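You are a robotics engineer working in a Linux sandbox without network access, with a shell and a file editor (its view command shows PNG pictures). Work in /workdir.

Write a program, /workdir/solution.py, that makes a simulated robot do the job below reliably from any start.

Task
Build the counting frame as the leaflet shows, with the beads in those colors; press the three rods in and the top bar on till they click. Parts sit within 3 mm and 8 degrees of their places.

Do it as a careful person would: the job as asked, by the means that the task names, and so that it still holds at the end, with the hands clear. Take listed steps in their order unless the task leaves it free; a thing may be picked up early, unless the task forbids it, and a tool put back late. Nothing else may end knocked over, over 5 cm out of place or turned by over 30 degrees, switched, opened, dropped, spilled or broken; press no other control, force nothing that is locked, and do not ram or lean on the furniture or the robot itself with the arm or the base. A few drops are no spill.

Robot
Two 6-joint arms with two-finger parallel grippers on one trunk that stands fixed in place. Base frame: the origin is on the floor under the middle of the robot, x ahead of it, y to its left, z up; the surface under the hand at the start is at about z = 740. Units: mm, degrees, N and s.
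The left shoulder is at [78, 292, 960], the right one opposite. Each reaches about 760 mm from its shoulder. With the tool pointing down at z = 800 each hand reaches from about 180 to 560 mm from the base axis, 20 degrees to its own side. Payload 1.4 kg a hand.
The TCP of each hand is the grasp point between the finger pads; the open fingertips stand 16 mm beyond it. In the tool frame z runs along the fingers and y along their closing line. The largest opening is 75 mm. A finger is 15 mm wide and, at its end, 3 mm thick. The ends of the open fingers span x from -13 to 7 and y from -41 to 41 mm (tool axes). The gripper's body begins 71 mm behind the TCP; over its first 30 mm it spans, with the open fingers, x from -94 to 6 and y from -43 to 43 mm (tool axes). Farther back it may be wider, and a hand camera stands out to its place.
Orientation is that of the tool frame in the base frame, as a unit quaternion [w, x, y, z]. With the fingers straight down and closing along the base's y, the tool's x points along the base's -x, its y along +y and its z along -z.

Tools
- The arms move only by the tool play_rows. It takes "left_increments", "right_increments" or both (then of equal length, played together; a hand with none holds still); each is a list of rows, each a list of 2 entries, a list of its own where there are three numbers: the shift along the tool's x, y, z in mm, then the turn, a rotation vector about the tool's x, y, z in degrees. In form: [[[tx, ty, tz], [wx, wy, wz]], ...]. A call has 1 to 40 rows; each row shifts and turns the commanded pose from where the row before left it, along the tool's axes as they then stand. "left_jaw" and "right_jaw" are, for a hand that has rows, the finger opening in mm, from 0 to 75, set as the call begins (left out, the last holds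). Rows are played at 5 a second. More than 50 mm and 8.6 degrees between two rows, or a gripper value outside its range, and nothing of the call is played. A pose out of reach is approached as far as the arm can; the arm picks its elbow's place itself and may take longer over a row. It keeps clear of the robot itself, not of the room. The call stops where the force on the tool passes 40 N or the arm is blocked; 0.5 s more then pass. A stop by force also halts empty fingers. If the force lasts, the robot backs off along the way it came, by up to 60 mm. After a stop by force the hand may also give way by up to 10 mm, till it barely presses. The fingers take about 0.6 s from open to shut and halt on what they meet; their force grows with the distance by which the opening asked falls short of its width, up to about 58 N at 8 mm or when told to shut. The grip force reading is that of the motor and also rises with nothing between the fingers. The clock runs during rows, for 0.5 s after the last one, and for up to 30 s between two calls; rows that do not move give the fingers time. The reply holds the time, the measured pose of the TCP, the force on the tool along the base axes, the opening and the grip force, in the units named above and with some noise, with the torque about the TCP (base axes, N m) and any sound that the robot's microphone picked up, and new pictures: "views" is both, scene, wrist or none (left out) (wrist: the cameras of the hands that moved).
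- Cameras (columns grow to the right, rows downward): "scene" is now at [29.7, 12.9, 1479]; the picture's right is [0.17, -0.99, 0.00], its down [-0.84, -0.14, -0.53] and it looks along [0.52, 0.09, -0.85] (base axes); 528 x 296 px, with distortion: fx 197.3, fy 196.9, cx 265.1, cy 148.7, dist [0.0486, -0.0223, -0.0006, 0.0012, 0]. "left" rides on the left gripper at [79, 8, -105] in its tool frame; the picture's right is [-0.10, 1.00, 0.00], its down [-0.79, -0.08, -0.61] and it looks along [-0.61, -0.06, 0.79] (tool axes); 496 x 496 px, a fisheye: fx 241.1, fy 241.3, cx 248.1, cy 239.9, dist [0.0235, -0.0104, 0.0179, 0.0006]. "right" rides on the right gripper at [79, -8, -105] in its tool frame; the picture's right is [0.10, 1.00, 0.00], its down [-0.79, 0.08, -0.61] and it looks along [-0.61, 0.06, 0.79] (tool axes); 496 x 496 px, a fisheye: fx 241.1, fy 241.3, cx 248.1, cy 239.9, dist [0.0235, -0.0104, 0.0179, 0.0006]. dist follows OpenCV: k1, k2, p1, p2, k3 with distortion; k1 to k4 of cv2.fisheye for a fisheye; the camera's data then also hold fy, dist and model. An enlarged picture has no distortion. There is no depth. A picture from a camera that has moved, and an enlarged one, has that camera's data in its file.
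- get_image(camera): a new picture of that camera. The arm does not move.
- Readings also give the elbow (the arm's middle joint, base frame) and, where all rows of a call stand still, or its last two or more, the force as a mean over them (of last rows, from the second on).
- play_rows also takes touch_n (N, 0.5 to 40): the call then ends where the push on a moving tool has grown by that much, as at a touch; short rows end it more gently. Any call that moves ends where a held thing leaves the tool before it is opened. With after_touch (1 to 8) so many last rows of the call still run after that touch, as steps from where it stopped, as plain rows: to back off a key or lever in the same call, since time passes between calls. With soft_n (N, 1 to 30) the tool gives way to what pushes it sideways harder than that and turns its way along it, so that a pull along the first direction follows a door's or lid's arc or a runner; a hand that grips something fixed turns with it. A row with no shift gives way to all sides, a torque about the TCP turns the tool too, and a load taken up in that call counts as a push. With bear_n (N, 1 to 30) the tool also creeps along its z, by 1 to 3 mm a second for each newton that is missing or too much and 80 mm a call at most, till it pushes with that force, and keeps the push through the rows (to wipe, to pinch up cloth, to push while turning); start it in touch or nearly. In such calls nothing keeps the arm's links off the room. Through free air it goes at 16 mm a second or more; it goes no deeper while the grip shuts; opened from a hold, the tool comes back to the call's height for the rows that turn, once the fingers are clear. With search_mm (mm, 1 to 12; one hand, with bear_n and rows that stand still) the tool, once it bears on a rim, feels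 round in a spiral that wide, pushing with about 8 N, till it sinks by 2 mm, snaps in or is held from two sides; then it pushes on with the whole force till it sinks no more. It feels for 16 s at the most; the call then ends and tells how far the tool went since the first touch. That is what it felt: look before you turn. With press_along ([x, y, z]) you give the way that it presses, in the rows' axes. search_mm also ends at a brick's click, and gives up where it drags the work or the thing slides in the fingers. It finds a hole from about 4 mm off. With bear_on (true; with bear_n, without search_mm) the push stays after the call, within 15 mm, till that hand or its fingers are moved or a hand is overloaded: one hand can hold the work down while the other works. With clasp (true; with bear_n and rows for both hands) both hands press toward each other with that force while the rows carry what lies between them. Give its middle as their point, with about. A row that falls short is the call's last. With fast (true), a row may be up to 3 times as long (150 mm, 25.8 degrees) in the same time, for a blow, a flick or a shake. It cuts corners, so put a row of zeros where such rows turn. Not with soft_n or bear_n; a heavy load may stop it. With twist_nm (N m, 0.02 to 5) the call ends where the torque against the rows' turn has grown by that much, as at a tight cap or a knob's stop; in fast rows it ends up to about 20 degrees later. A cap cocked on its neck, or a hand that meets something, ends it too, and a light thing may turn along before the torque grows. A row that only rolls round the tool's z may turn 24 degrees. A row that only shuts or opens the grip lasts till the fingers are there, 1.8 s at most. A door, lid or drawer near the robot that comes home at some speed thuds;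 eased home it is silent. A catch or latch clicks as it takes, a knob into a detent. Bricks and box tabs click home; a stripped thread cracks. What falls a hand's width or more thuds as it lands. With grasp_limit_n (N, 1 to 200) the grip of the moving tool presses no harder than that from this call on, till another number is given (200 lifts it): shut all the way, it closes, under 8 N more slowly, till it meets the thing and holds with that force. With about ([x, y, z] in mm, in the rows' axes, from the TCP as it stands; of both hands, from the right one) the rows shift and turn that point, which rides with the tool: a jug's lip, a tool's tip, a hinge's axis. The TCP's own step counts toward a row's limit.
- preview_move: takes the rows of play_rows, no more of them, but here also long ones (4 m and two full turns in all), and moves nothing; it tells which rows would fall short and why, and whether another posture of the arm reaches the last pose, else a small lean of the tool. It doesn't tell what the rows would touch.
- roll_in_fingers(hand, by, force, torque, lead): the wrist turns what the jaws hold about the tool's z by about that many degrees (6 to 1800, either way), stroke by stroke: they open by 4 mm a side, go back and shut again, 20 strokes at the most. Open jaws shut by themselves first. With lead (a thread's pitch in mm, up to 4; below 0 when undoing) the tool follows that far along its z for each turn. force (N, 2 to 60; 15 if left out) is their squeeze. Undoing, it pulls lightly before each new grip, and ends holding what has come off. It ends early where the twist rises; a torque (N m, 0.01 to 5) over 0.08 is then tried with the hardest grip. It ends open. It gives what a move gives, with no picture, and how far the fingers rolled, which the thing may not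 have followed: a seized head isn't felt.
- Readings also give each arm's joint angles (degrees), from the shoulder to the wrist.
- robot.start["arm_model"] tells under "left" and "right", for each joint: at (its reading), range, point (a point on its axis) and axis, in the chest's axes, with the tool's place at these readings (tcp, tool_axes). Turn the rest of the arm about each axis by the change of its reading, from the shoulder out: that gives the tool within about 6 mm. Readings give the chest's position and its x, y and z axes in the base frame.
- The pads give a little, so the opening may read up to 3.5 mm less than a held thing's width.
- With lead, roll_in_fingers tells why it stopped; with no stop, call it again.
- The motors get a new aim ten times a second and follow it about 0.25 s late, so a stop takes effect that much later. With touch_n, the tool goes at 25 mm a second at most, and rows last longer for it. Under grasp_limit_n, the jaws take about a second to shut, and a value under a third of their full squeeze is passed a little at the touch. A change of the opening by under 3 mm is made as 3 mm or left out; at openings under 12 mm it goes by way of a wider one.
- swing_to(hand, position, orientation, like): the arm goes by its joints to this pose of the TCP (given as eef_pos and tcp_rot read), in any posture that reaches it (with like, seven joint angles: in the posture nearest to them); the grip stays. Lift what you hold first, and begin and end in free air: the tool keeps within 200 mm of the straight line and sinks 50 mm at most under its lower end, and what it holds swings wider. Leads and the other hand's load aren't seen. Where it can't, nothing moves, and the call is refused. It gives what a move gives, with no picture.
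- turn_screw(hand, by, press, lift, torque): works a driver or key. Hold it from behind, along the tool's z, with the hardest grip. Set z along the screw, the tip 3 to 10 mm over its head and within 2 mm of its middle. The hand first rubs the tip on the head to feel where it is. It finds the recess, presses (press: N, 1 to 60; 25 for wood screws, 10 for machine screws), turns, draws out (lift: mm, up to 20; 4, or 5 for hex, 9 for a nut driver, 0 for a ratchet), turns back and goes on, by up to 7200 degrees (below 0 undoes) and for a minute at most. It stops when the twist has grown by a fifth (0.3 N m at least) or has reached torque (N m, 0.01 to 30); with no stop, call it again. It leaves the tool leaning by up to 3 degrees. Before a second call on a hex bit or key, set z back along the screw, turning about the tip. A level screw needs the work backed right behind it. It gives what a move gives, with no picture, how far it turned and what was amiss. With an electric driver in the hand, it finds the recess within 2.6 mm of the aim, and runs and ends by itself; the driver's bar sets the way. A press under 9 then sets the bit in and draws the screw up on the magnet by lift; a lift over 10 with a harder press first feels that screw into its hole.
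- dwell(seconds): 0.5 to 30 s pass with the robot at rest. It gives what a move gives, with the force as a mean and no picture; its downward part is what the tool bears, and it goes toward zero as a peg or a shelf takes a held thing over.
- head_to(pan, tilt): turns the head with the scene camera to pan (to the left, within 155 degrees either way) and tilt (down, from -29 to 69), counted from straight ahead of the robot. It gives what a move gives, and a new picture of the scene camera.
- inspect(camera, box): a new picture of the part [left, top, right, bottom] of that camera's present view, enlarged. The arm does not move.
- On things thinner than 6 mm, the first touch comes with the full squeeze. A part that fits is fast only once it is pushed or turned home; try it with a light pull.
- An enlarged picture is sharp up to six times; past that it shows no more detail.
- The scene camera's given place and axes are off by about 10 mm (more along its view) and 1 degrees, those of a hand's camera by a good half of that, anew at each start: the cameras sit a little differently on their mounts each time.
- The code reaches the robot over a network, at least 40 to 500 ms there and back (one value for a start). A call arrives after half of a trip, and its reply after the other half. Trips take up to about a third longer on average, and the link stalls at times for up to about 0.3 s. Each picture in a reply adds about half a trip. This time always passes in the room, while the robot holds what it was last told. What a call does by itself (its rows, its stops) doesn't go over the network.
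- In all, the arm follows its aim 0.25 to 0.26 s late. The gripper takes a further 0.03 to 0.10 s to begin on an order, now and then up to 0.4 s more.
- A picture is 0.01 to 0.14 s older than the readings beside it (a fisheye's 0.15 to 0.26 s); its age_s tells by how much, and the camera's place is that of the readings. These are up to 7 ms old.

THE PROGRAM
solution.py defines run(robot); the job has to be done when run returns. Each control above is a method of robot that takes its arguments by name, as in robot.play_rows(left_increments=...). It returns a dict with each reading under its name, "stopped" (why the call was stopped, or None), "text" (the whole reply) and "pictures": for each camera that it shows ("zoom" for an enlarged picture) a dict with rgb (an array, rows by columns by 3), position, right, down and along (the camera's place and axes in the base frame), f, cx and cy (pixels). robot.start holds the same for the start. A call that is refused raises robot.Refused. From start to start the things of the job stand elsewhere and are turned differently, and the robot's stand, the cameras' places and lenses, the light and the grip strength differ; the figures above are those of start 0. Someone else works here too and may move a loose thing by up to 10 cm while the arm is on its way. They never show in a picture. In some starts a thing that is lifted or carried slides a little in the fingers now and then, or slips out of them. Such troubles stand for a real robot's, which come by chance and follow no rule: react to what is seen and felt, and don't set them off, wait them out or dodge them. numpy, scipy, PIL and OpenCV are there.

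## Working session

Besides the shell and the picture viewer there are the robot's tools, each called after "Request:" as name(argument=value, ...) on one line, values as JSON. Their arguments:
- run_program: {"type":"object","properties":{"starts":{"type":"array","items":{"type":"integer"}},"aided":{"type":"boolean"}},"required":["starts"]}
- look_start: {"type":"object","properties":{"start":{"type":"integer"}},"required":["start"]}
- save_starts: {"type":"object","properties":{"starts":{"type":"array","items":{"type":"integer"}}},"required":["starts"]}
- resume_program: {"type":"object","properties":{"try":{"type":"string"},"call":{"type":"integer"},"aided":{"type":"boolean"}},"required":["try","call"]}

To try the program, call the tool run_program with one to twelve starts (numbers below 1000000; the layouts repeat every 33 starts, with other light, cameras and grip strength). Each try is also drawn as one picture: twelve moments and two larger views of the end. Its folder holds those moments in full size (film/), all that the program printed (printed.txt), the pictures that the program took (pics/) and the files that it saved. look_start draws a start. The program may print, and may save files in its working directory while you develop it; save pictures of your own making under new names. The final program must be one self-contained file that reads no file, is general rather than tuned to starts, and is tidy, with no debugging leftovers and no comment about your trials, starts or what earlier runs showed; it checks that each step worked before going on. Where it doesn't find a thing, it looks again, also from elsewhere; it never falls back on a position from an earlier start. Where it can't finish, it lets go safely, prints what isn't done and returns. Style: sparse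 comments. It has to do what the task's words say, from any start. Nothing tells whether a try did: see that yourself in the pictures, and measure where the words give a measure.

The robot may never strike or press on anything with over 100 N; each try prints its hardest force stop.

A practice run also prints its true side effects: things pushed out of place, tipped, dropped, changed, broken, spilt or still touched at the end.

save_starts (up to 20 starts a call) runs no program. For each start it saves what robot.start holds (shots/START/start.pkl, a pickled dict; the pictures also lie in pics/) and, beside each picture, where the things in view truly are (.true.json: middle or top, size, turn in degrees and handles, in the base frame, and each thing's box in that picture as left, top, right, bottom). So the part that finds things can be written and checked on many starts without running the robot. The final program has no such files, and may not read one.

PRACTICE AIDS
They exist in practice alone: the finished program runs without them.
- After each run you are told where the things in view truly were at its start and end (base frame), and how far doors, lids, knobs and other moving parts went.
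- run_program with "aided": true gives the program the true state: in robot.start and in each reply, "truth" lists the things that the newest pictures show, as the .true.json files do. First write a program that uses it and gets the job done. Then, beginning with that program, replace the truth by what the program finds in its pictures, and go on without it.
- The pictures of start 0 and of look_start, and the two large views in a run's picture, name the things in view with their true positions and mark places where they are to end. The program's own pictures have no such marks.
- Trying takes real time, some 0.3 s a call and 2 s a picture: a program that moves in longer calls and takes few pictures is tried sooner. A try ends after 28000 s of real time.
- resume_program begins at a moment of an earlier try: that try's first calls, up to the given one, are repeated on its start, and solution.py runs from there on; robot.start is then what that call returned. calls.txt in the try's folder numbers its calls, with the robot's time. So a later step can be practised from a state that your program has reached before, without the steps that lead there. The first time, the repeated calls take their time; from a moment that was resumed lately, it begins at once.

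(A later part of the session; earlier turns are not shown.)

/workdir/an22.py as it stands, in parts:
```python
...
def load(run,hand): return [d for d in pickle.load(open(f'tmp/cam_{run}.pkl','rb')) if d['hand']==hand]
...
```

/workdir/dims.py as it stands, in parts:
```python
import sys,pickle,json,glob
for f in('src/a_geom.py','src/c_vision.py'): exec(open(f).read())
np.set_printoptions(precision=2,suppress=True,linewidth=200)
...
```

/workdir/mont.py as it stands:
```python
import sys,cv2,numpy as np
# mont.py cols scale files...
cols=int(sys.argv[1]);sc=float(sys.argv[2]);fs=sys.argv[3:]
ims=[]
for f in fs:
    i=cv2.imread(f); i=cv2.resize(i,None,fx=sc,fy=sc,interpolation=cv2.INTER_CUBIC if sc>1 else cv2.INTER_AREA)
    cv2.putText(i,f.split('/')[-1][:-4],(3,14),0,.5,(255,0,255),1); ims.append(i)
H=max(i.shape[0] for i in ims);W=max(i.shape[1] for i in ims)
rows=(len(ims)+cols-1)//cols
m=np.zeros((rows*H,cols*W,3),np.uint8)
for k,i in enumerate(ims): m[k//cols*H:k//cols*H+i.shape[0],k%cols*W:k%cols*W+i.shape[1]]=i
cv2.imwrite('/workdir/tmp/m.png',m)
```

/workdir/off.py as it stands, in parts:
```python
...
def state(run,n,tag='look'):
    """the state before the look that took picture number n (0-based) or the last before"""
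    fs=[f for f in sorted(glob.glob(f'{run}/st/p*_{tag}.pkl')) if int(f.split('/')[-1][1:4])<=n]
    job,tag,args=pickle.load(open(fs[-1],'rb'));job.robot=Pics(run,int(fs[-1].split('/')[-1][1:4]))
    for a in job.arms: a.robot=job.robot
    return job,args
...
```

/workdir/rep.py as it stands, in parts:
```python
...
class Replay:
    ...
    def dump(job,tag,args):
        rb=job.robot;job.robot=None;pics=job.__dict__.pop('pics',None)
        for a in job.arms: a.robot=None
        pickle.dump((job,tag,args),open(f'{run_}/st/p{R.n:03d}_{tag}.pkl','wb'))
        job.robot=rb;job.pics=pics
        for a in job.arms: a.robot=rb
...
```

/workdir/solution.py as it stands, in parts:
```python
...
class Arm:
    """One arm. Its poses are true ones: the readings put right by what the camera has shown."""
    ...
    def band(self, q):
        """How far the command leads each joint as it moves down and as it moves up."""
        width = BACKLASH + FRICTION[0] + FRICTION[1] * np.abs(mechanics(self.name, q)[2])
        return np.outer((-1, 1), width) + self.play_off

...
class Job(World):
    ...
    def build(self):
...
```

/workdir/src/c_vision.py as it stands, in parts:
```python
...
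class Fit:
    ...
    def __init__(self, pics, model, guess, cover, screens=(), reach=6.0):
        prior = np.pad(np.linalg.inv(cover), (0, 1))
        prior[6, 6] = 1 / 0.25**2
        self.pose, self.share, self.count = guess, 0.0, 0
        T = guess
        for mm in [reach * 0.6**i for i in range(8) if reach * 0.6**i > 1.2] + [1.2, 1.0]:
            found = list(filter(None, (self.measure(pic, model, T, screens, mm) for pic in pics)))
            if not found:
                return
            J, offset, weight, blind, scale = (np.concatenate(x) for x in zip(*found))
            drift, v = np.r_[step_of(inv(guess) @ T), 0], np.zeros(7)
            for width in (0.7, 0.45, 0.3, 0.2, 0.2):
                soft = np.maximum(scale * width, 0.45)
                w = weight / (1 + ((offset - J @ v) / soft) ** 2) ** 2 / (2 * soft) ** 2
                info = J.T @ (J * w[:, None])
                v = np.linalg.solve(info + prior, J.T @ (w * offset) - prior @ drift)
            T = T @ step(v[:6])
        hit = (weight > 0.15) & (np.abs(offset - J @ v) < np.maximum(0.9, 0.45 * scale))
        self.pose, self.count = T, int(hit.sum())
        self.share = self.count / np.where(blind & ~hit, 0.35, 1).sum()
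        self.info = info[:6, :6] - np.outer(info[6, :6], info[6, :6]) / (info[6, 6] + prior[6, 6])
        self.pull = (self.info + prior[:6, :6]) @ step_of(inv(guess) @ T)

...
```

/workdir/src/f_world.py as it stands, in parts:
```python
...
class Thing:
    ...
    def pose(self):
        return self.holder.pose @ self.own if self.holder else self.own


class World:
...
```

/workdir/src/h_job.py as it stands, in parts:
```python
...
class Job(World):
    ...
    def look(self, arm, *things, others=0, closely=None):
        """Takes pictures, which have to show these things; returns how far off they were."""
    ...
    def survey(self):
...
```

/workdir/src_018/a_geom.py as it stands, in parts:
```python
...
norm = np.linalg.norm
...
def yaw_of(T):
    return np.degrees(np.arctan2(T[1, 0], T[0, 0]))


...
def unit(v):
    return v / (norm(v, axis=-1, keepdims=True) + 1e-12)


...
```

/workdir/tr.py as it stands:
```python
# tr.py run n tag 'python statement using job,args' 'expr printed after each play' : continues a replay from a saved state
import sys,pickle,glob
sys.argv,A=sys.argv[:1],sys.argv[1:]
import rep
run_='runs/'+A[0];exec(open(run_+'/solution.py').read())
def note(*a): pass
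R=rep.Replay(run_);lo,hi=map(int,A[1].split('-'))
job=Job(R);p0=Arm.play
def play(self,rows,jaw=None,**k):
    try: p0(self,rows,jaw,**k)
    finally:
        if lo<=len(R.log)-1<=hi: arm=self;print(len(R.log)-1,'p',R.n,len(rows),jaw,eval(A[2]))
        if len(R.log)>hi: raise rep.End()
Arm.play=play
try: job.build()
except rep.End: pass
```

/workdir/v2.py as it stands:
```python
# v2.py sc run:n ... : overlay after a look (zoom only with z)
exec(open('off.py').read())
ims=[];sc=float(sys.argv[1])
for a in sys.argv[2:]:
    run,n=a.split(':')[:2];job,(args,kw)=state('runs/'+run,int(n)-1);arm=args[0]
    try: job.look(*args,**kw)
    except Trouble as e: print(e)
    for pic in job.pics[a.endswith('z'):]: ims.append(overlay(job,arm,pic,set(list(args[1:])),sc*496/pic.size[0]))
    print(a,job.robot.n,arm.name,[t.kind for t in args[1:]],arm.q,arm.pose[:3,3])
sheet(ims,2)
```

View /workdir/tmp/m.png

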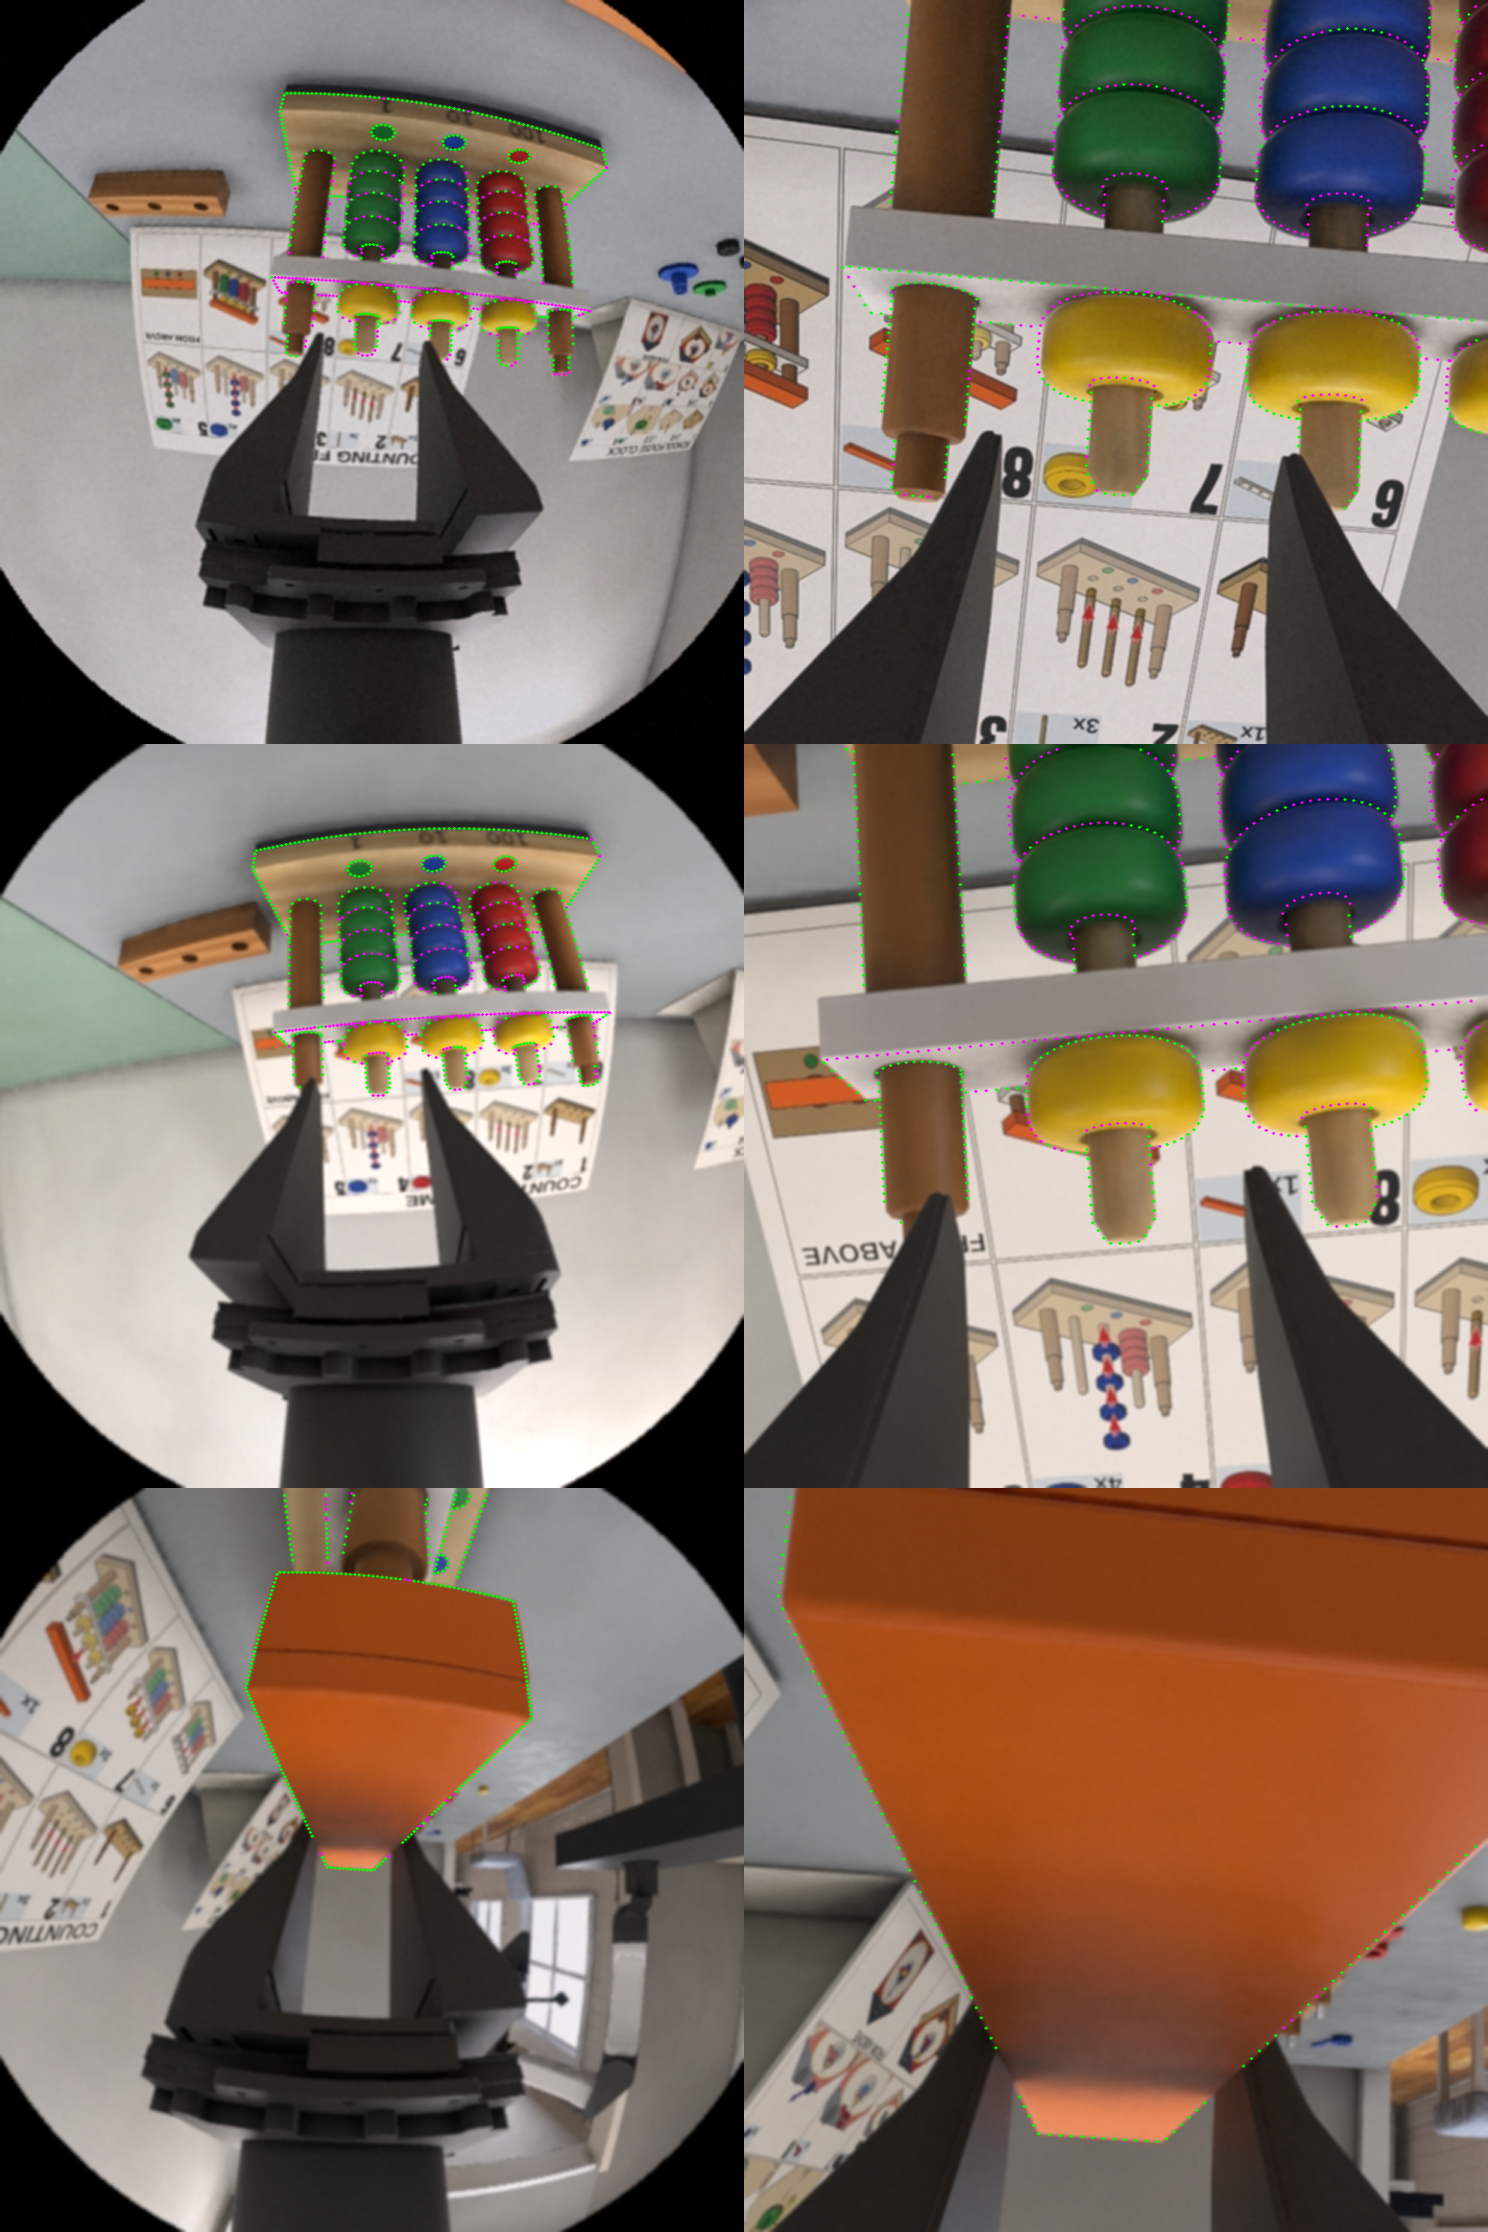

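```bash
cd /workdir && python v2.py 1.5 022_start5:128 022_start5:138;  python tr.py 022_start5 462-472 "arm.gap,arm.reply['left_gripper_force'],arm.reply['left_force'],[(inv(arm.pose)@t.pose)[:3,3] for t in job.things if t.kind=='bar']" | cut -c1-150; ls runs/022_start5/film
```

```text
022_start5:128 128 left ['bar'] [ 36.   38.3 105.2   2.4  52.4 -40. ] [398.3 -39.4 800.9]
retry foot p139 the foot part is not where it was
022_start5:138 139 left ['bar', 'foot'] [ 25.5  55.6  44.3  50.7  49.8 -46.2] [540.6 -20.9 917.8]
462 p 128 3 None (40.3, 0.1, [-1.9, 1.6, 1.1], [array([23.9,  2.4, 31.8])])
463 p 128 5 None (40.3, 0.0, [-0.2, 1.1, 2.1], [array([ 3.2,  2.4, 11.3])])
464 p 128 2 None (40.3, 0.1, [-1.2, 0.2, -0.3], [array([ 2.7,  1.1, 11.6])])
465 p 128 4 0 (27.5, 53.7, [-0.4, 0.1, 2.0], [array([ 2.7,  0.2, 12. ])])
466 p 128 6 None (27.5, 54.4, [-0.6, 0.2, -2.1], [array([ 2.7,  0. , 12. ])])
467 p 128 12 None (27.5, 53.9, [-1.7, -0.2, -1.1], [array([ 2.7, -0. , 12. ])])
470 p 130 3 None (27.5, 53.7, [-5.5, 2.3, -0.9], [array([ 5.9, -0. ,  8. ])])
471 p 130 2 None (27.5, 53.8, [-2.6, 1.2, -1.4], [array([ 5.9, -0. ,  8. ])])
472 p 130 3 None (40.3, 54.3, [1.5, -1.0, -1.3], [array([-159.2,  542.3,   83.6])])
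00_0s.png
01_36s.png
02_65s.png
03_111s.png
04_163s.png
05_230s.png
06_293s.png
07_403s.png
08_560s.png
09_726s.png
10_806s.png
11_893s.png
```

View /workdir/tmp/m.png

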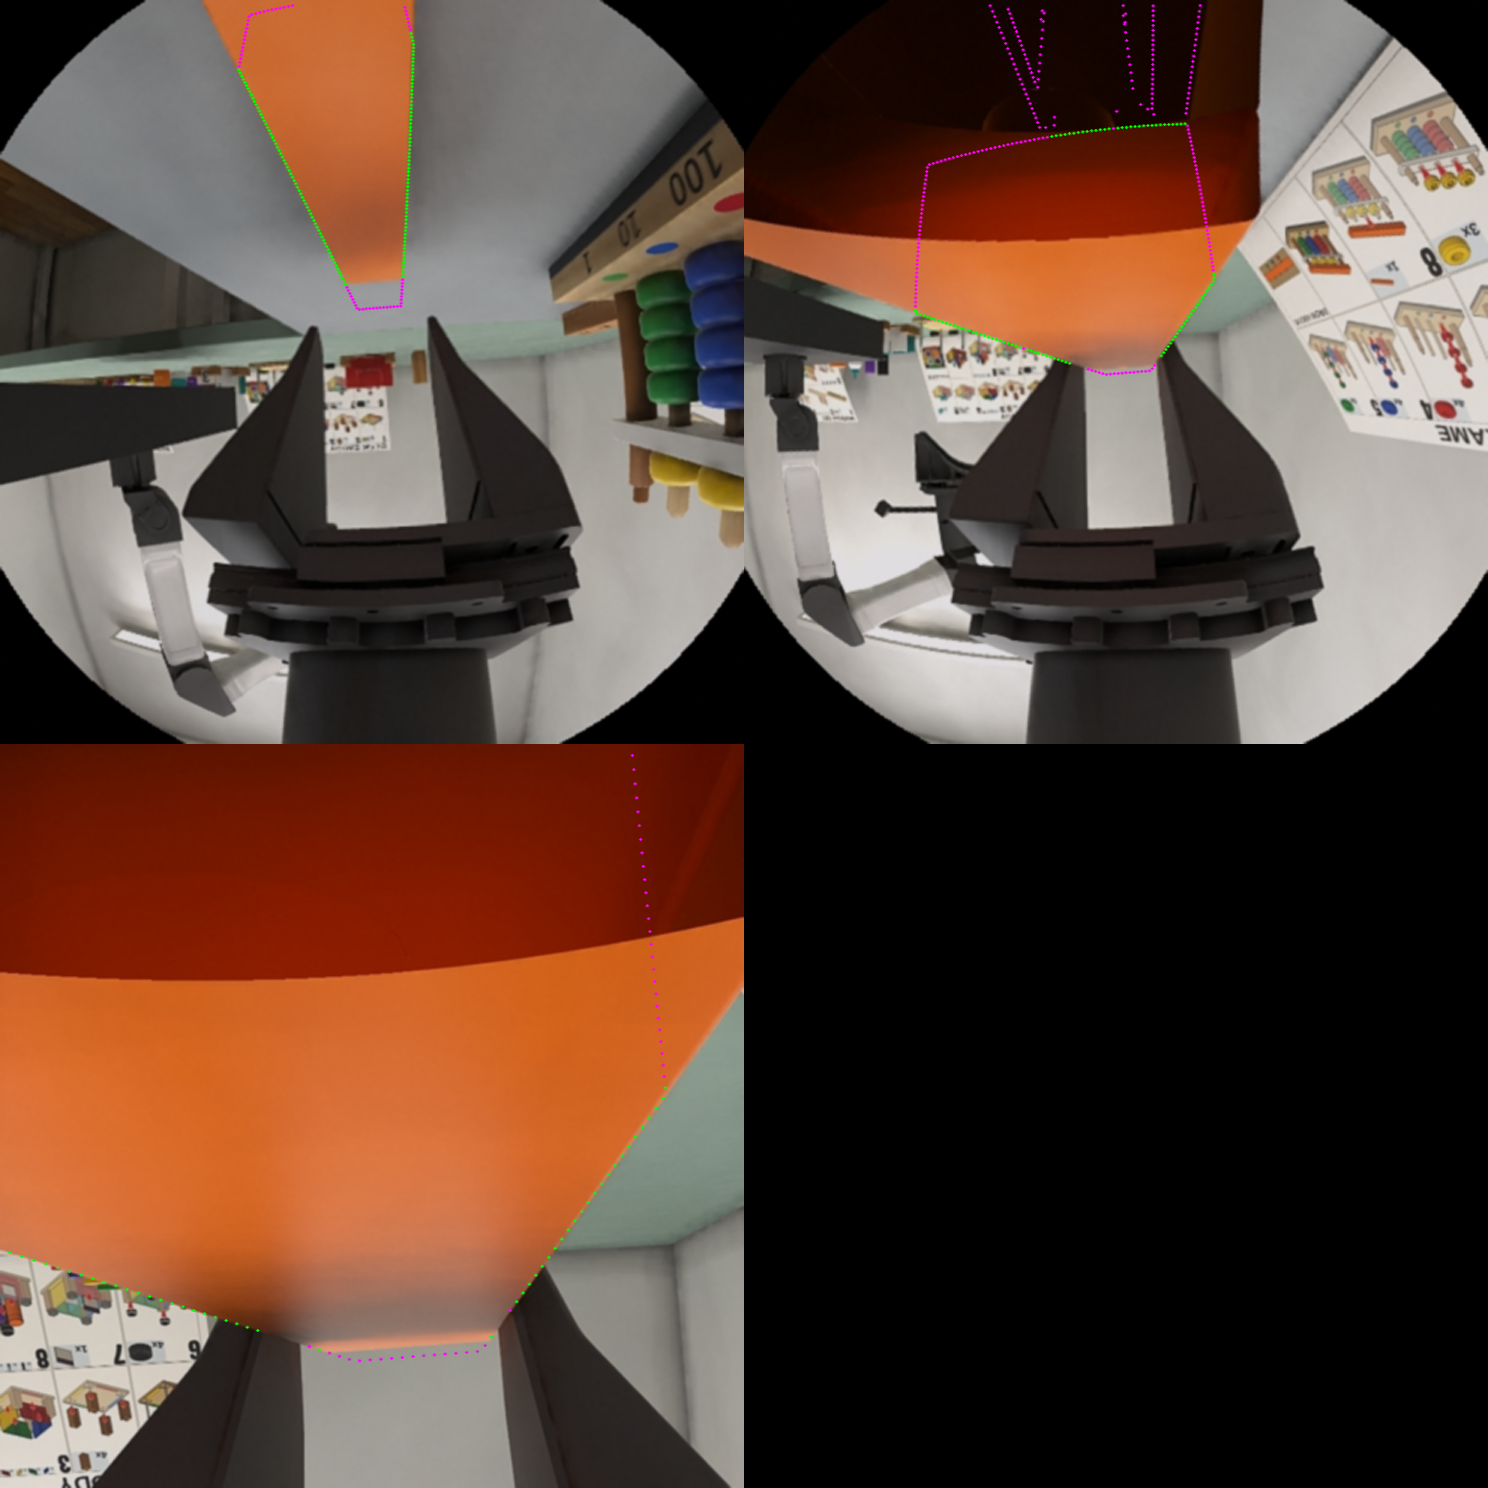

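```bash
cd /workdir && python - <<'E'
exec(open('off.py').read())
last=None
for f in sorted(glob.glob('runs/022_start5/st/*')):
    job=pickle.load(open(f,'rb'))[0];b=[t for t in job.things if t.kind=='bar'][0]
    if b.base is not None and not b.holder:
        p=np.r_[b.pose[:2,3],yaw_of(b.pose)]
        if last is None or norm(p-last)>2: print(f[-16:],p);last=p
E
python mont.py 4 0.6 runs/022_start5/film/0[1-9]*.png runs/022_start5/film/1*.png;python -c "
import cv2;print(cv2.imread('tmp/m.png').shape)"
```

```text
07_calibrate.pkl [414.6 -47.6  90.3]
11_calibrate.pkl [402.9 -50.1  90.7]
st/p015_look.pkl [398.5 -49.1  90. ]
(720, 1536, 3)
```

View /workdir/tmp/m.png

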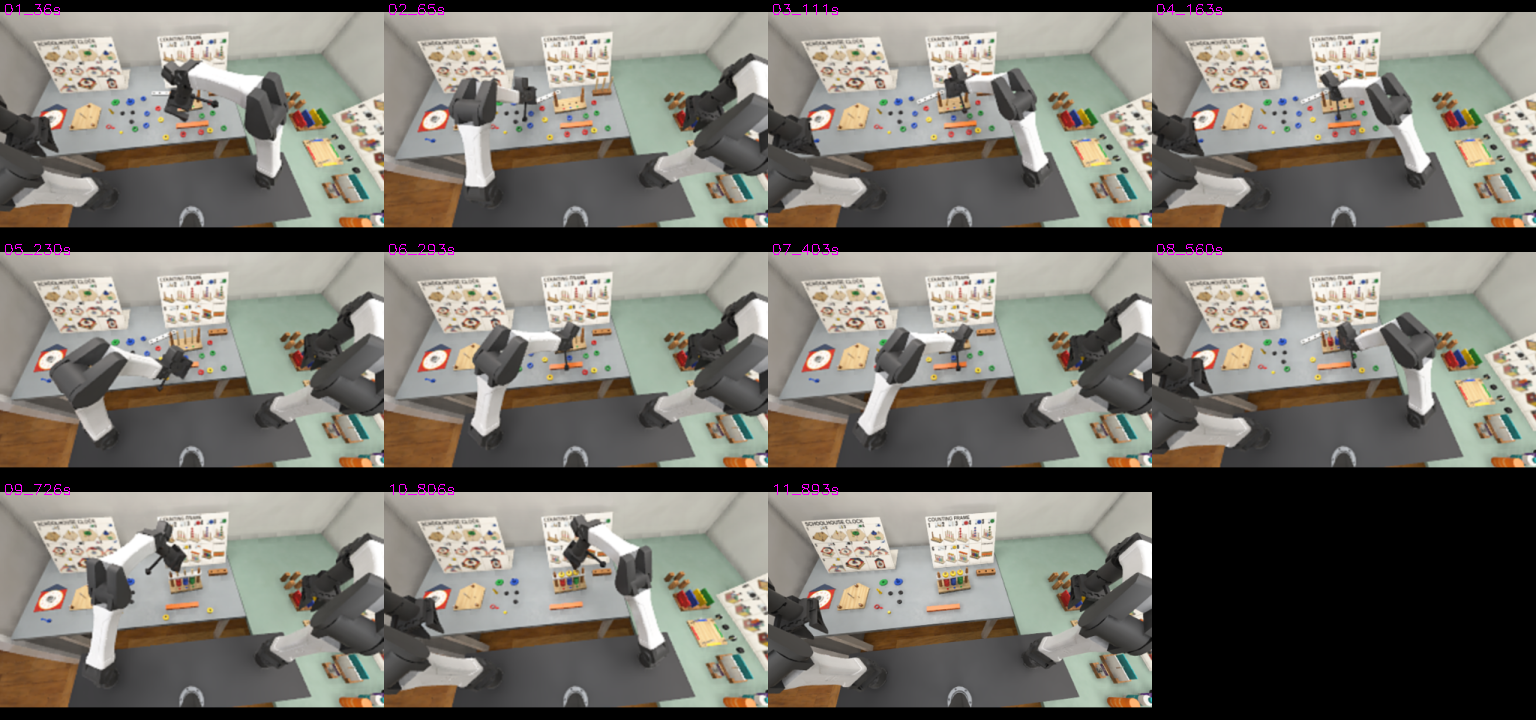

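```bash
cd /workdir && cat bench.py; python - <<'E'
s=open('src/c_vision.py').read()
s=s.replace("""        self.share = self.count / np.where(blind & ~hit, 0.35, 1).sum()
""","""        due, ways = np.where(blind & ~hit, 0.35, 1), np.abs(unit(J[:, :3])) > 0.1
        self.weakest = ((hit * 1.0 @ ways + 1) / (due @ ways + 1)).min()
        self.share = self.count / due.sum()
""")
open('src/c_vision.py','w').write(s)
E
cat > b2.py <<'E'
exec(open('off.py').read())
import collections
res=collections.defaultdict(list)
s0=World.sight
def sight(self,eye,pics,thing,least=.5,gate=40.):
    f=s0(self,eye,pics,thing,least,gate)
    if f: res[thing.shape+('H' if thing.holder is eye else 'h' if eye is self.head else '')].append((round(f.weakest,2),round(f.share,2),run[-7:],self.robot.n))
    return f
World.sight=sight
def note(*a): pass
for run in sys.argv[1:]:
  for f in sorted(glob.glob(run+'/st/*_look.pkl')+glob.glob(run+'/st/*_survey.pkl')):
    n=int(f.split('/')[-1][1:4]);tag=f.split('_')[-1][:-4]
    job,(args,kw)=state(run,n,tag)
    try:
        if tag=='look': job.look(*args,**kw)
        else: job.park=lambda a:None;job.map_clutter=lambda w:None;job.survey()
    except Trouble: pass
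for k,v in sorted(res.items()): print(k,len(v),np.percentile([a[0] for a in v],[5,50])*100,*[f'{a:.2f}/{b:.2f}@{c[-1]}:{d}' for a,b,c,d in sorted(v)[:9]])
E
python b2.py runs/022_start5 runs/022_start3 > tmp/a.txt & python b2.py runs/022_start1 > tmp/b.txt; wait; cat tmp/a.txt; echo; cat tmp/b.txt
```

```text
exec(open('off.py').read())
import collections
out=collections.defaultdict(list)
for run in sys.argv[1:]:
  for f in sorted(glob.glob(f'runs/{run}/st/*look.pkl')):
    n=int(f.split('/')[-1][1:4]);job,(args,kw)=state('runs/'+run,n);arm=args[0]
    pics=[job.photo(arm)]+([job.photo(arm,(0,0,1,1))] if kw.get('closely') is not None else [])
    for t in args[1:]:
        if t.kind=='foot': t.put(t.own,FIXED) if 0 else None
        t.model=joined([(t.kind,np.eye(4))]+[(p.kind,p.base) for p in t.parts]) if t.parts else MODELS[t.kind]
        if t is arm.held and t.shape=='bead' and os.environ.get('L'): t.loosen((0,0,0,0,4,0))
        fit=job.sight(arm,pics,t,0,1e9)
        out[('held ' if t is arm.held else '')+t.shape].append((round(100*fit.share) if fit else 0,n))
for k,v in out.items(): v=sorted(v);print(k,len(v),'median',v[len(v)//2][0],'low',*[f'{a}@{b}' for a,b in v[:7]])
bar 11 [ 5. 14.] 0.04/0.58@5:123 0.06/0.69@5:49 0.06/0.69@5:69 0.07/0.59@5:109 0.07/0.77@5:128 0.14/0.76@5:37 0.70/0.74@3:64 0.83/0.86@3:129 0.95/0.99@3:71
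barH 5 [40. 41.] 0.40/0.62@5:130 0.40/0.62@5:139 0.41/0.62@5:148 0.94/0.95@3:154 0.95/0.95@3:152
barh 5 [97.2 99. ] 0.97/0.99@5:7 0.98/0.99@3:7 0.99/0.99@3:23 0.99/0.99@3:32 1.00/1.00@5:24
bead 75 [77.1 95. ] 0.54/0.56@3:16 0.56/0.57@3:24 0.69/0.72@3:115 0.75/0.77@3:115 0.78/0.79@3:33 0.78/0.79@3:122 0.80/0.80@3:99 0.84/0.87@5:69 0.86/0.88@5:69
beadH 48 [52.4 69.5] 0.49/0.52@3:87 0.52/0.53@3:110 0.52/0.55@3:89 0.53/0.56@5:113 0.54/0.60@5:83 0.54/0.61@5:88 0.55/0.59@5:111 0.55/0.61@5:81 0.56/0.55@3:103
beadh 75 [ 88.4 100. ] 0.81/0.82@5:7 0.86/0.87@3:23 0.86/0.88@5:24 0.87/0.89@3:7 0.89/0.90@3:32 0.89/0.91@3:32 0.90/0.91@5:7 0.91/0.92@3:23 0.91/0.93@3:7
beam 6 [ 99.2 100. ] 0.99/1.00@5:74 1.00/1.00@3:64 1.00/1.00@3:71 1.00/1.00@3:129 1.00/1.00@5:16 1.00/1.00@5:105
beamH 3 [66.9 75. ] 0.66/0.72@3:131 0.75/0.79@3:133 1.00/1.00@5:107
beamh 5 [100. 100.] 1.00/1.00@3:7 1.00/1.00@3:23 1.00/1.00@3:32 1.00/1.00@5:7 1.00/1.00@5:24
foot 105 [58.2 79. ] 0.51/0.64@3:107 0.55/0.63@3:149 0.57/0.64@3:144 0.57/0.67@3:114 0.58/0.67@3:139 0.58/0.71@3:98 0.59/0.61@5:127 0.60/0.71@5:104 0.60/0.77@3:53
footh 7 [86. 90.] 0.86/0.90@5:137 0.86/0.90@5:146 0.86/0.92@3:23 0.90/0.94@3:7 0.98/0.99@3:32 0.98/0.99@5:7 0.99/1.00@5:24
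rack 8 [87.4 94. ] 0.87/0.92@5:33 0.88/0.92@3:41 0.88/0.93@5:25 0.93/0.95@5:29 0.95/0.97@3:135 0.96/0.98@3:122 0.97/0.98@3:33 0.97/0.98@3:37
rackh 7 [84.6 92. ] 0.84/0.96@5:146 0.86/0.97@5:137 0.92/0.93@3:23 0.92/0.94@3:32 0.93/0.94@3:7 0.93/0.95@5:24 0.94/0.95@5:7
rodH 6 [82.7 87. ] 0.82/0.83@3:43 0.85/0.89@5:31 0.87/0.87@3:35 0.87/0.87@3:39 0.87/0.87@5:27 0.87/0.90@5:35

bar 5 [72.6 95. ] 0.70/0.73@1:105 0.83/0.97@1:86 0.95/0.99@1:60 1.00/1.00@1:116 1.00/1.00@1:128
barH 9 [96.8 99. ] 0.96/0.97@1:130 0.98/0.99@1:153 0.99/0.99@1:132 0.99/0.99@1:134 0.99/0.99@1:136 0.99/0.99@1:145 0.99/0.99@1:151 1.00/1.00@1:147 1.00/1.00@1:149
barh 1 [99. 99.] 0.99/1.00@1:7
bead 36 [75.2 93.5] 0.58/0.61@1:55 0.73/0.75@1:91 0.76/0.78@1:111 0.79/0.79@1:17 0.82/0.83@1:111 0.82/0.84@1:17 0.83/0.84@1:21 0.86/0.88@1:40 0.87/0.88@1:40
beadH 22 [51.  68.5] 0.48/0.52@1:102 0.51/0.54@1:74 0.51/0.55@1:76 0.53/0.57@1:100 0.54/0.57@1:113 0.55/0.62@1:42 0.60/0.60@1:81 0.60/0.61@1:88 0.63/0.63@1:83
beadh 15 [ 86.7 100. ] 0.86/0.88@1:7 0.87/0.89@1:7 0.89/0.90@1:7 0.93/0.94@1:7 0.94/0.95@1:7 0.97/0.98@1:7 0.98/0.98@1:7 1.00/1.00@1:7 1.00/1.00@1:7
beam 4 [ 99.2 100. ] 0.99/0.99@1:105 1.00/1.00@1:29 1.00/1.00@1:79 1.00/1.00@1:86
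beamH 2 [54.  54.5] 0.54/0.58@1:109 0.55/0.59@1:107
beamh 1 [100. 100.] 1.00/1.00@1:7
foot 61 [62. 76.] 0.56/0.65@1:127 0.59/0.65@1:93 0.59/0.66@1:120 0.62/0.70@1:115 0.62/0.72@1:104 0.64/0.73@1:97 0.65/0.83@1:134 0.66/0.74@1:125 0.66/0.83@1:151
footh 2 [80.8 88.5] 0.80/0.84@1:143 0.97/0.98@1:7
rack 5 [62.2 91. ] 0.55/0.73@1:55 0.91/0.94@1:25 0.91/0.95@1:29 0.94/0.95@1:79 0.95/0.96@1:21
rackh 2 [80.7 86.5] 0.80/0.95@1:143 0.93/0.95@1:7
rodH 3 [77.3 80. ] 0.77/0.77@1:23 0.80/0.81@1:27 0.83/0.83@1:31
```

```bash
cd /workdir && python - <<'E'
s=open('src/c_vision.py').read()
s=s.replace("""        self.weakest = ((hit * 1.0 @ ways + 1) / (due @ ways + 1)).min()
        self.share = self.count / due.sum()
""","""        self.share = min(self.count / due.sum(), 0.2 + ((hit * 1.0 @ ways + 1) / (due @ ways + 1)).min())
""")
open('src/c_vision.py','w').write(s)
E
python tr.py 022_start1 497-598 "(lambda T:(carry(T,(-80,0,0))-(-80,0,0),carry(T,(80,0,0))-(80,0,0),round(turn_of(T[:3,:3])[0],1)))(inv(job.foot.pose@seat_for('bar'))@arm.held.pose@(flat(0,0,0,180) if (inv(job.foot.pose)@arm.held.pose)[0,0]<0 else np.eye(4))) if arm.held else '',arm.reply['right_force']" | sed 's/array//g;s/np.float64//g;s/None//;s/[()]//g' | sed -n '1,26p;62,90p'
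```

```text
497 p 127 35  '', [3.1, -0.9, 1.2]
498 p 127 20 42.0 '', [-0.6, -0.3, 1.2]
500 p 128 3  '', [0.3, -0.6, 2.0]
501 p 128 5  '', [1.6, -0.8, 2.3]
502 p 128 2  '', [-2.0, -1.4, 2.8]
503 p 128 2  '', [-2.7, -0.6, 1.8]
504 p 128 2  '', [-2.5, -0.3, 1.8]
505 p 128 4 0 '', [-2.0, -1.2, 1.8]
506 p 128 6  [ -14. , -205.6,  -95.2], [ -14. , -206. ,  -94.8], 0.1, [0.2, 0.7, -1.9]
507 p 128 15  [-0.2,  1. , 19. ], [-0.2,  0.4, 20.7], -0.3, [-7.7, -1.5, -2.4]
510 p 130 2  [ 0.3,  1.7, 21.1], [ 0.3,  1.8, 21. ], 0.1, [5.3, 1.0, 0.5]
511 p 130 2  [ 0.3,  1.7, 19.8], [ 0.3,  1.8, 19.6], 0.2, [5.9, 1.3, -0.7]
512 p 130 2  [ 0.2,  2. , 19.9], [ 0.2,  1.3, 19.6], 0.1, [4.6, 0.3, -0.3]
513 p 130 2  [-0.9,  1.5, 20.7], [-0.9,  1.5, 20.4], 0.3, [0.6, -0.3, -1.4]
514 p 130 7  [-1.6,  2.1, 12.8], [-1.7,  2.3, 11.7], 1.1, [3.3, 0.2, 1.8]
515 p 130 5  [-1.8,  2.5, 10.6], [-1.8,  2.6,  9.4], 1.1, [-0.3, -1.0, 6.8]
516 p 130 4  [-1.5,  1.6, 17.9], [-1.5,  1.6, 18.2], -0.6, [-5.5, -0.7, -1.1]
519 p 132 2  [-0.2,  0.9, 13.6], [-0.2,  0.8, 14.6], -0.6, [2.7, 1.5, -1.1]
520 p 132 2  [-0.2,  1.1, 15.5], [-0.2,  1.4, 16.3], -0.2, [-4.7, -0.2, -2.4]
521 p 132 2  [-0.2,  1.7, 18. ], [-0.2,  1.8, 18. ], 0.0, [0.5, 0.2, -1.7]
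522 p 132 2  [-0.4,  2.4, 19.2], [-0.4,  2.4, 19.1], 0.2, [5.0, 0.5, 0.2]
523 p 132 6  [-0.6,  3.6, 12.8], [-0.6,  2.4, 11.5], 1.0, [6.5, -0.1, 4.3]
524 p 132 5  [-0.7,  3.8, 11.9], [-0.7,  2.7, 10.6], 1.0, [0.1, -1.6, 5.4]
525 p 132 3  [-1.2,  3. , 22.3], [-1.2,  2.8, 22. ], -0.2, [1.1, 0.0, -0.6]
528 p 134 2  [-1.4,  0.9, 16.8], [-1.4,  1.9, 17.3], -0.0, [7.5, 1.3, 0.2]
529 p 134 2  [-2.1,  1.3, 19.9], [-2.1,  1.6, 19.5], 0.1, [-2.5, -0.2, -1.5]
582 p 151 6  [-1.4,  2.3, 12.2], [-1.4,  2.5, 11.4], 0.6, [5.8, 0.4, 4.1]
583 p 151 5  [-1.5,  2.4, 13.6], [-1.5,  2.7, 12. ], 1.6, [8.7, 1.0, 4.8]
584 p 151 3  [-0.7,  3.8, 23.6], [-0.7,  3.6, 24.1], 0.6, [-6.9, -0.6, -2.3]
587 p 153 3  [-0.4,  0.6, 17.5], [-0.4,  1.2, 18.4], 0.1, [4.6, 0.4, 0.7]
588 p 153 2  [ 0.2,  1.1, 16. ], [ 0.2,  1.1, 16.3], -0.1, [6.8, 1.5, 0.5]
589 p 153 2  [ 0.3,  1.1, 14.5], [ 0.3,  1.1, 14.8], -0.1, [5.5, 1.4, 1.4]
590 p 153 2  [ 0.3,  0.1, 14.9], [ 0.3,  0.2, 15.1], -0.3, [10.2, 1.7, -0.1]
591 p 153 5  [0.1, 0.5, 1.5], [0.1, 0.1, 1.1], -0.1, [5.3, 1.0, 1.1]
592 p 153 4  [0.8, 0.6, 0.6], [ 0.8, -0. ,  0.9], -0.1, [3.0, 0.5, 5.3]
593 p 153 4  [ 1.5,  0.2, -0.6], [ 1.4, -0.5,  0.4], -0.3, [2.0, -0.2, 8.0]
594 p 153 4  [ 2.4, -0.1, -3.8], [ 2.4, -1. , -2.1], -0.2, [7.4, 0.8, 14.4]
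595 p 153 6  [0.3, 0.8, 1.4], [0.3, 0.4, 1.2], 0.0, [-3.9, 0.2, -3.4]
596 p 153 3 34.0 [0.3, 0.7, 0.2], [ 0.3,  0.3, -0. ], 0.0, [-0.5, 0.4, -0.7]
597 p 153 4  '', [-10.9, -2.4, -1.7]
598 p 153 18 33.6 '', [4.1, 2.5, 0.1]
```

```bash
cd /workdir && cat > cmds.py <<'E'
import sys,pickle,glob
A=sys.argv[1];sys.argv=sys.argv[:1]
import rep
run_='runs/'+A;exec(open(run_+'/solution.py').read())
def note(*a): pass
R=rep.Replay(run_);job=Job(R);p0=Arm.play;out=[]
def play(self,rows,jaw=None,**k):
    trail=list(self.trail);p0(self,rows,jaw,**k)
    out.append((self.name,len(R.log)-1,len(rows),self.strain is None,np.array(self.command),self.q+self.slack,self.band(self.q),self.held and self.held.shape,np.array(trail),sys._getframe(2).f_code.co_name))
Arm.play=play
try: job.build()
except rep.End: pass
pickle.dump(out,open(f'tmp/cmd_{A}.pkl','wb'))
E
for p in "1 3" "5 9"; do for n in $p; do python cmds.py 022_start$n >/dev/null & done; wait; done
cat > an40.py <<'E'
import pickle,numpy as np,glob
np.set_printoptions(precision=2,suppress=True,linewidth=200)
same=[[] for _ in range(6)];rev=[[] for _ in range(6)]
for f in sorted(glob.glob('tmp/cmd_022*')):
  D=pickle.load(open(f,'rb'))
  for h in('left','right'):
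    d=[x for x in D if x[0]==h]
    for a,b,c in zip(d,d[1:],d[2:]):
      if not(a[3] and b[3] and c[3]) or c[2]>4 or b[2]>5 or c[9] not in('settle',): continue
      for j in range(6):
        m=b[5][j]-a[5][j];dc=c[4][j]-b[4][j];dq=c[5][j]-b[5][j];s=np.sign(m)
        if abs(m)<.15: continue
        if dc*s>0.02: same[j].append((dc*s,dq*s))
        elif dc*s<-.02: rev[j].append((-dc*s,-dq*s,b[6][1,j]-b[6][0,j]))
for j in range(6):
  x=np.array(same[j]);print('J',j+1,'same',len(x))
  for lo,hi in((0,.15),(.15,.3),(.3,.6),(.6,1.2),(1.2,5)):
    k=(x[:,0]>=lo)&(x[:,0]<hi)
    if k.sum()>3: e=x[k,1]-x[k,0];print('   dc',round(x[k,0].mean(),2),k.sum(),'dq-dc pct',np.percentile(e,[10,50,90]))
  x=np.array(rev[j]);print('   rev',len(x),'band',x[:,2].mean().round(2))
  for lo,hi in((0,.3),(.3,.6),(.6,1),(1,1.5),(1.5,2.2),(2.2,5)):
    k=(x[:,0]>=lo)&(x[:,0]<hi)
    if k.sum()>3: print('     dc',round(x[k,0].mean(),2),k.sum(),'dq pct',np.percentile(x[k,1],[10,50,90]))
E
python an40.py
```

```text
J 1 same 76
   dc 0.09 31 dq-dc pct [-0.05  0.04  0.19]
   dc 0.21 21 dq-dc pct [-0.15 -0.01  0.14]
   dc 0.44 24 dq-dc pct [-0.37 -0.24 -0.09]
   rev 49 band 0.94
     dc 0.16 11 dq pct [-0.01  0.02  0.1 ]
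     dc 0.46 16 dq pct [0.1  0.19 0.3 ]
     dc 0.77 14 dq pct [0.3  0.34 0.46]
     dc 1.06 8 dq pct [0.42 0.48 0.62]
J 2 same 99
   dc 0.06 45 dq-dc pct [-0.2   0.08  0.38]
   dc 0.21 32 dq-dc pct [-0.22  0.08  0.39]
   dc 0.36 20 dq-dc pct [-0.33 -0.17  0.27]
   rev 45 band 2.11
     dc 0.16 9 dq pct [-0.09  0.04  0.26]
     dc 0.36 5 dq pct [-0.12  0.09  0.38]
     dc 0.77 12 dq pct [-0.03  0.06  0.16]
     dc 1.28 7 dq pct [-0.06  0.14  0.25]
     dc 1.81 8 dq pct [-0.05  0.18  0.57]
     dc 2.34 4 dq pct [0.22 0.55 0.93]
J 3 same 80
   dc 0.07 41 dq-dc pct [-0.32  0.15  0.68]
   dc 0.22 29 dq-dc pct [-0.31  0.15  0.62]
   dc 0.37 10 dq-dc pct [-0.27  0.31  0.66]
   rev 88 band 1.2
     dc 0.15 14 dq pct [-0.34 -0.    0.37]
     dc 0.44 9 dq pct [-0.42  0.08  0.45]
     dc 0.83 18 dq pct [-0.05  0.09  0.49]
     dc 1.26 37 dq pct [0.08 0.41 1.17]
     dc 1.64 9 dq pct [0.72 1.31 2.26]
J 4 same 85
   dc 0.07 35 dq-dc pct [-0.48  0.09  0.39]
   dc 0.21 31 dq-dc pct [-0.19  0.18  0.7 ]
   dc 0.36 19 dq-dc pct [-0.38  0.05  0.54]
   rev 80 band 0.97
     dc 0.24 7 dq pct [-0.08  0.01  0.9 ]
     dc 0.49 14 dq pct [-0.39  0.04  0.52]
     dc 0.8 34 dq pct [-0.12  0.28  0.85]
     dc 1.18 24 dq pct [0.2  0.68 1.5 ]
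J 5 same 42
   dc 0.08 29 dq-dc pct [-0.08  0.04  0.21]
   dc 0.2 10 dq-dc pct [-0.21 -0.04  0.21]
   rev 62 band 0.86
     dc 0.15 14 dq pct [-0.11 -0.01  0.09]
     dc 0.47 13 dq pct [-0.03  0.1   0.22]
     dc 0.8 29 dq pct [0.01 0.19 0.49]
     dc 1.13 6 dq pct [0.09 0.54 0.69]
J 6 same 45
   dc 0.08 25 dq-dc pct [-0.09  0.01  0.19]
   dc 0.2 14 dq-dc pct [-0.19  0.08  0.21]
   dc 0.38 6 dq-dc pct [-0.13  0.01  0.12]
   rev 78 band 0.82
     dc 0.17 13 dq pct [-0.06  0.02  0.09]
     dc 0.43 22 dq pct [0.01 0.08 0.39]
     dc 0.83 35 dq pct [0.1  0.33 0.47]
     dc 1.14 8 dq pct [0.31 0.57 0.7 ]
```

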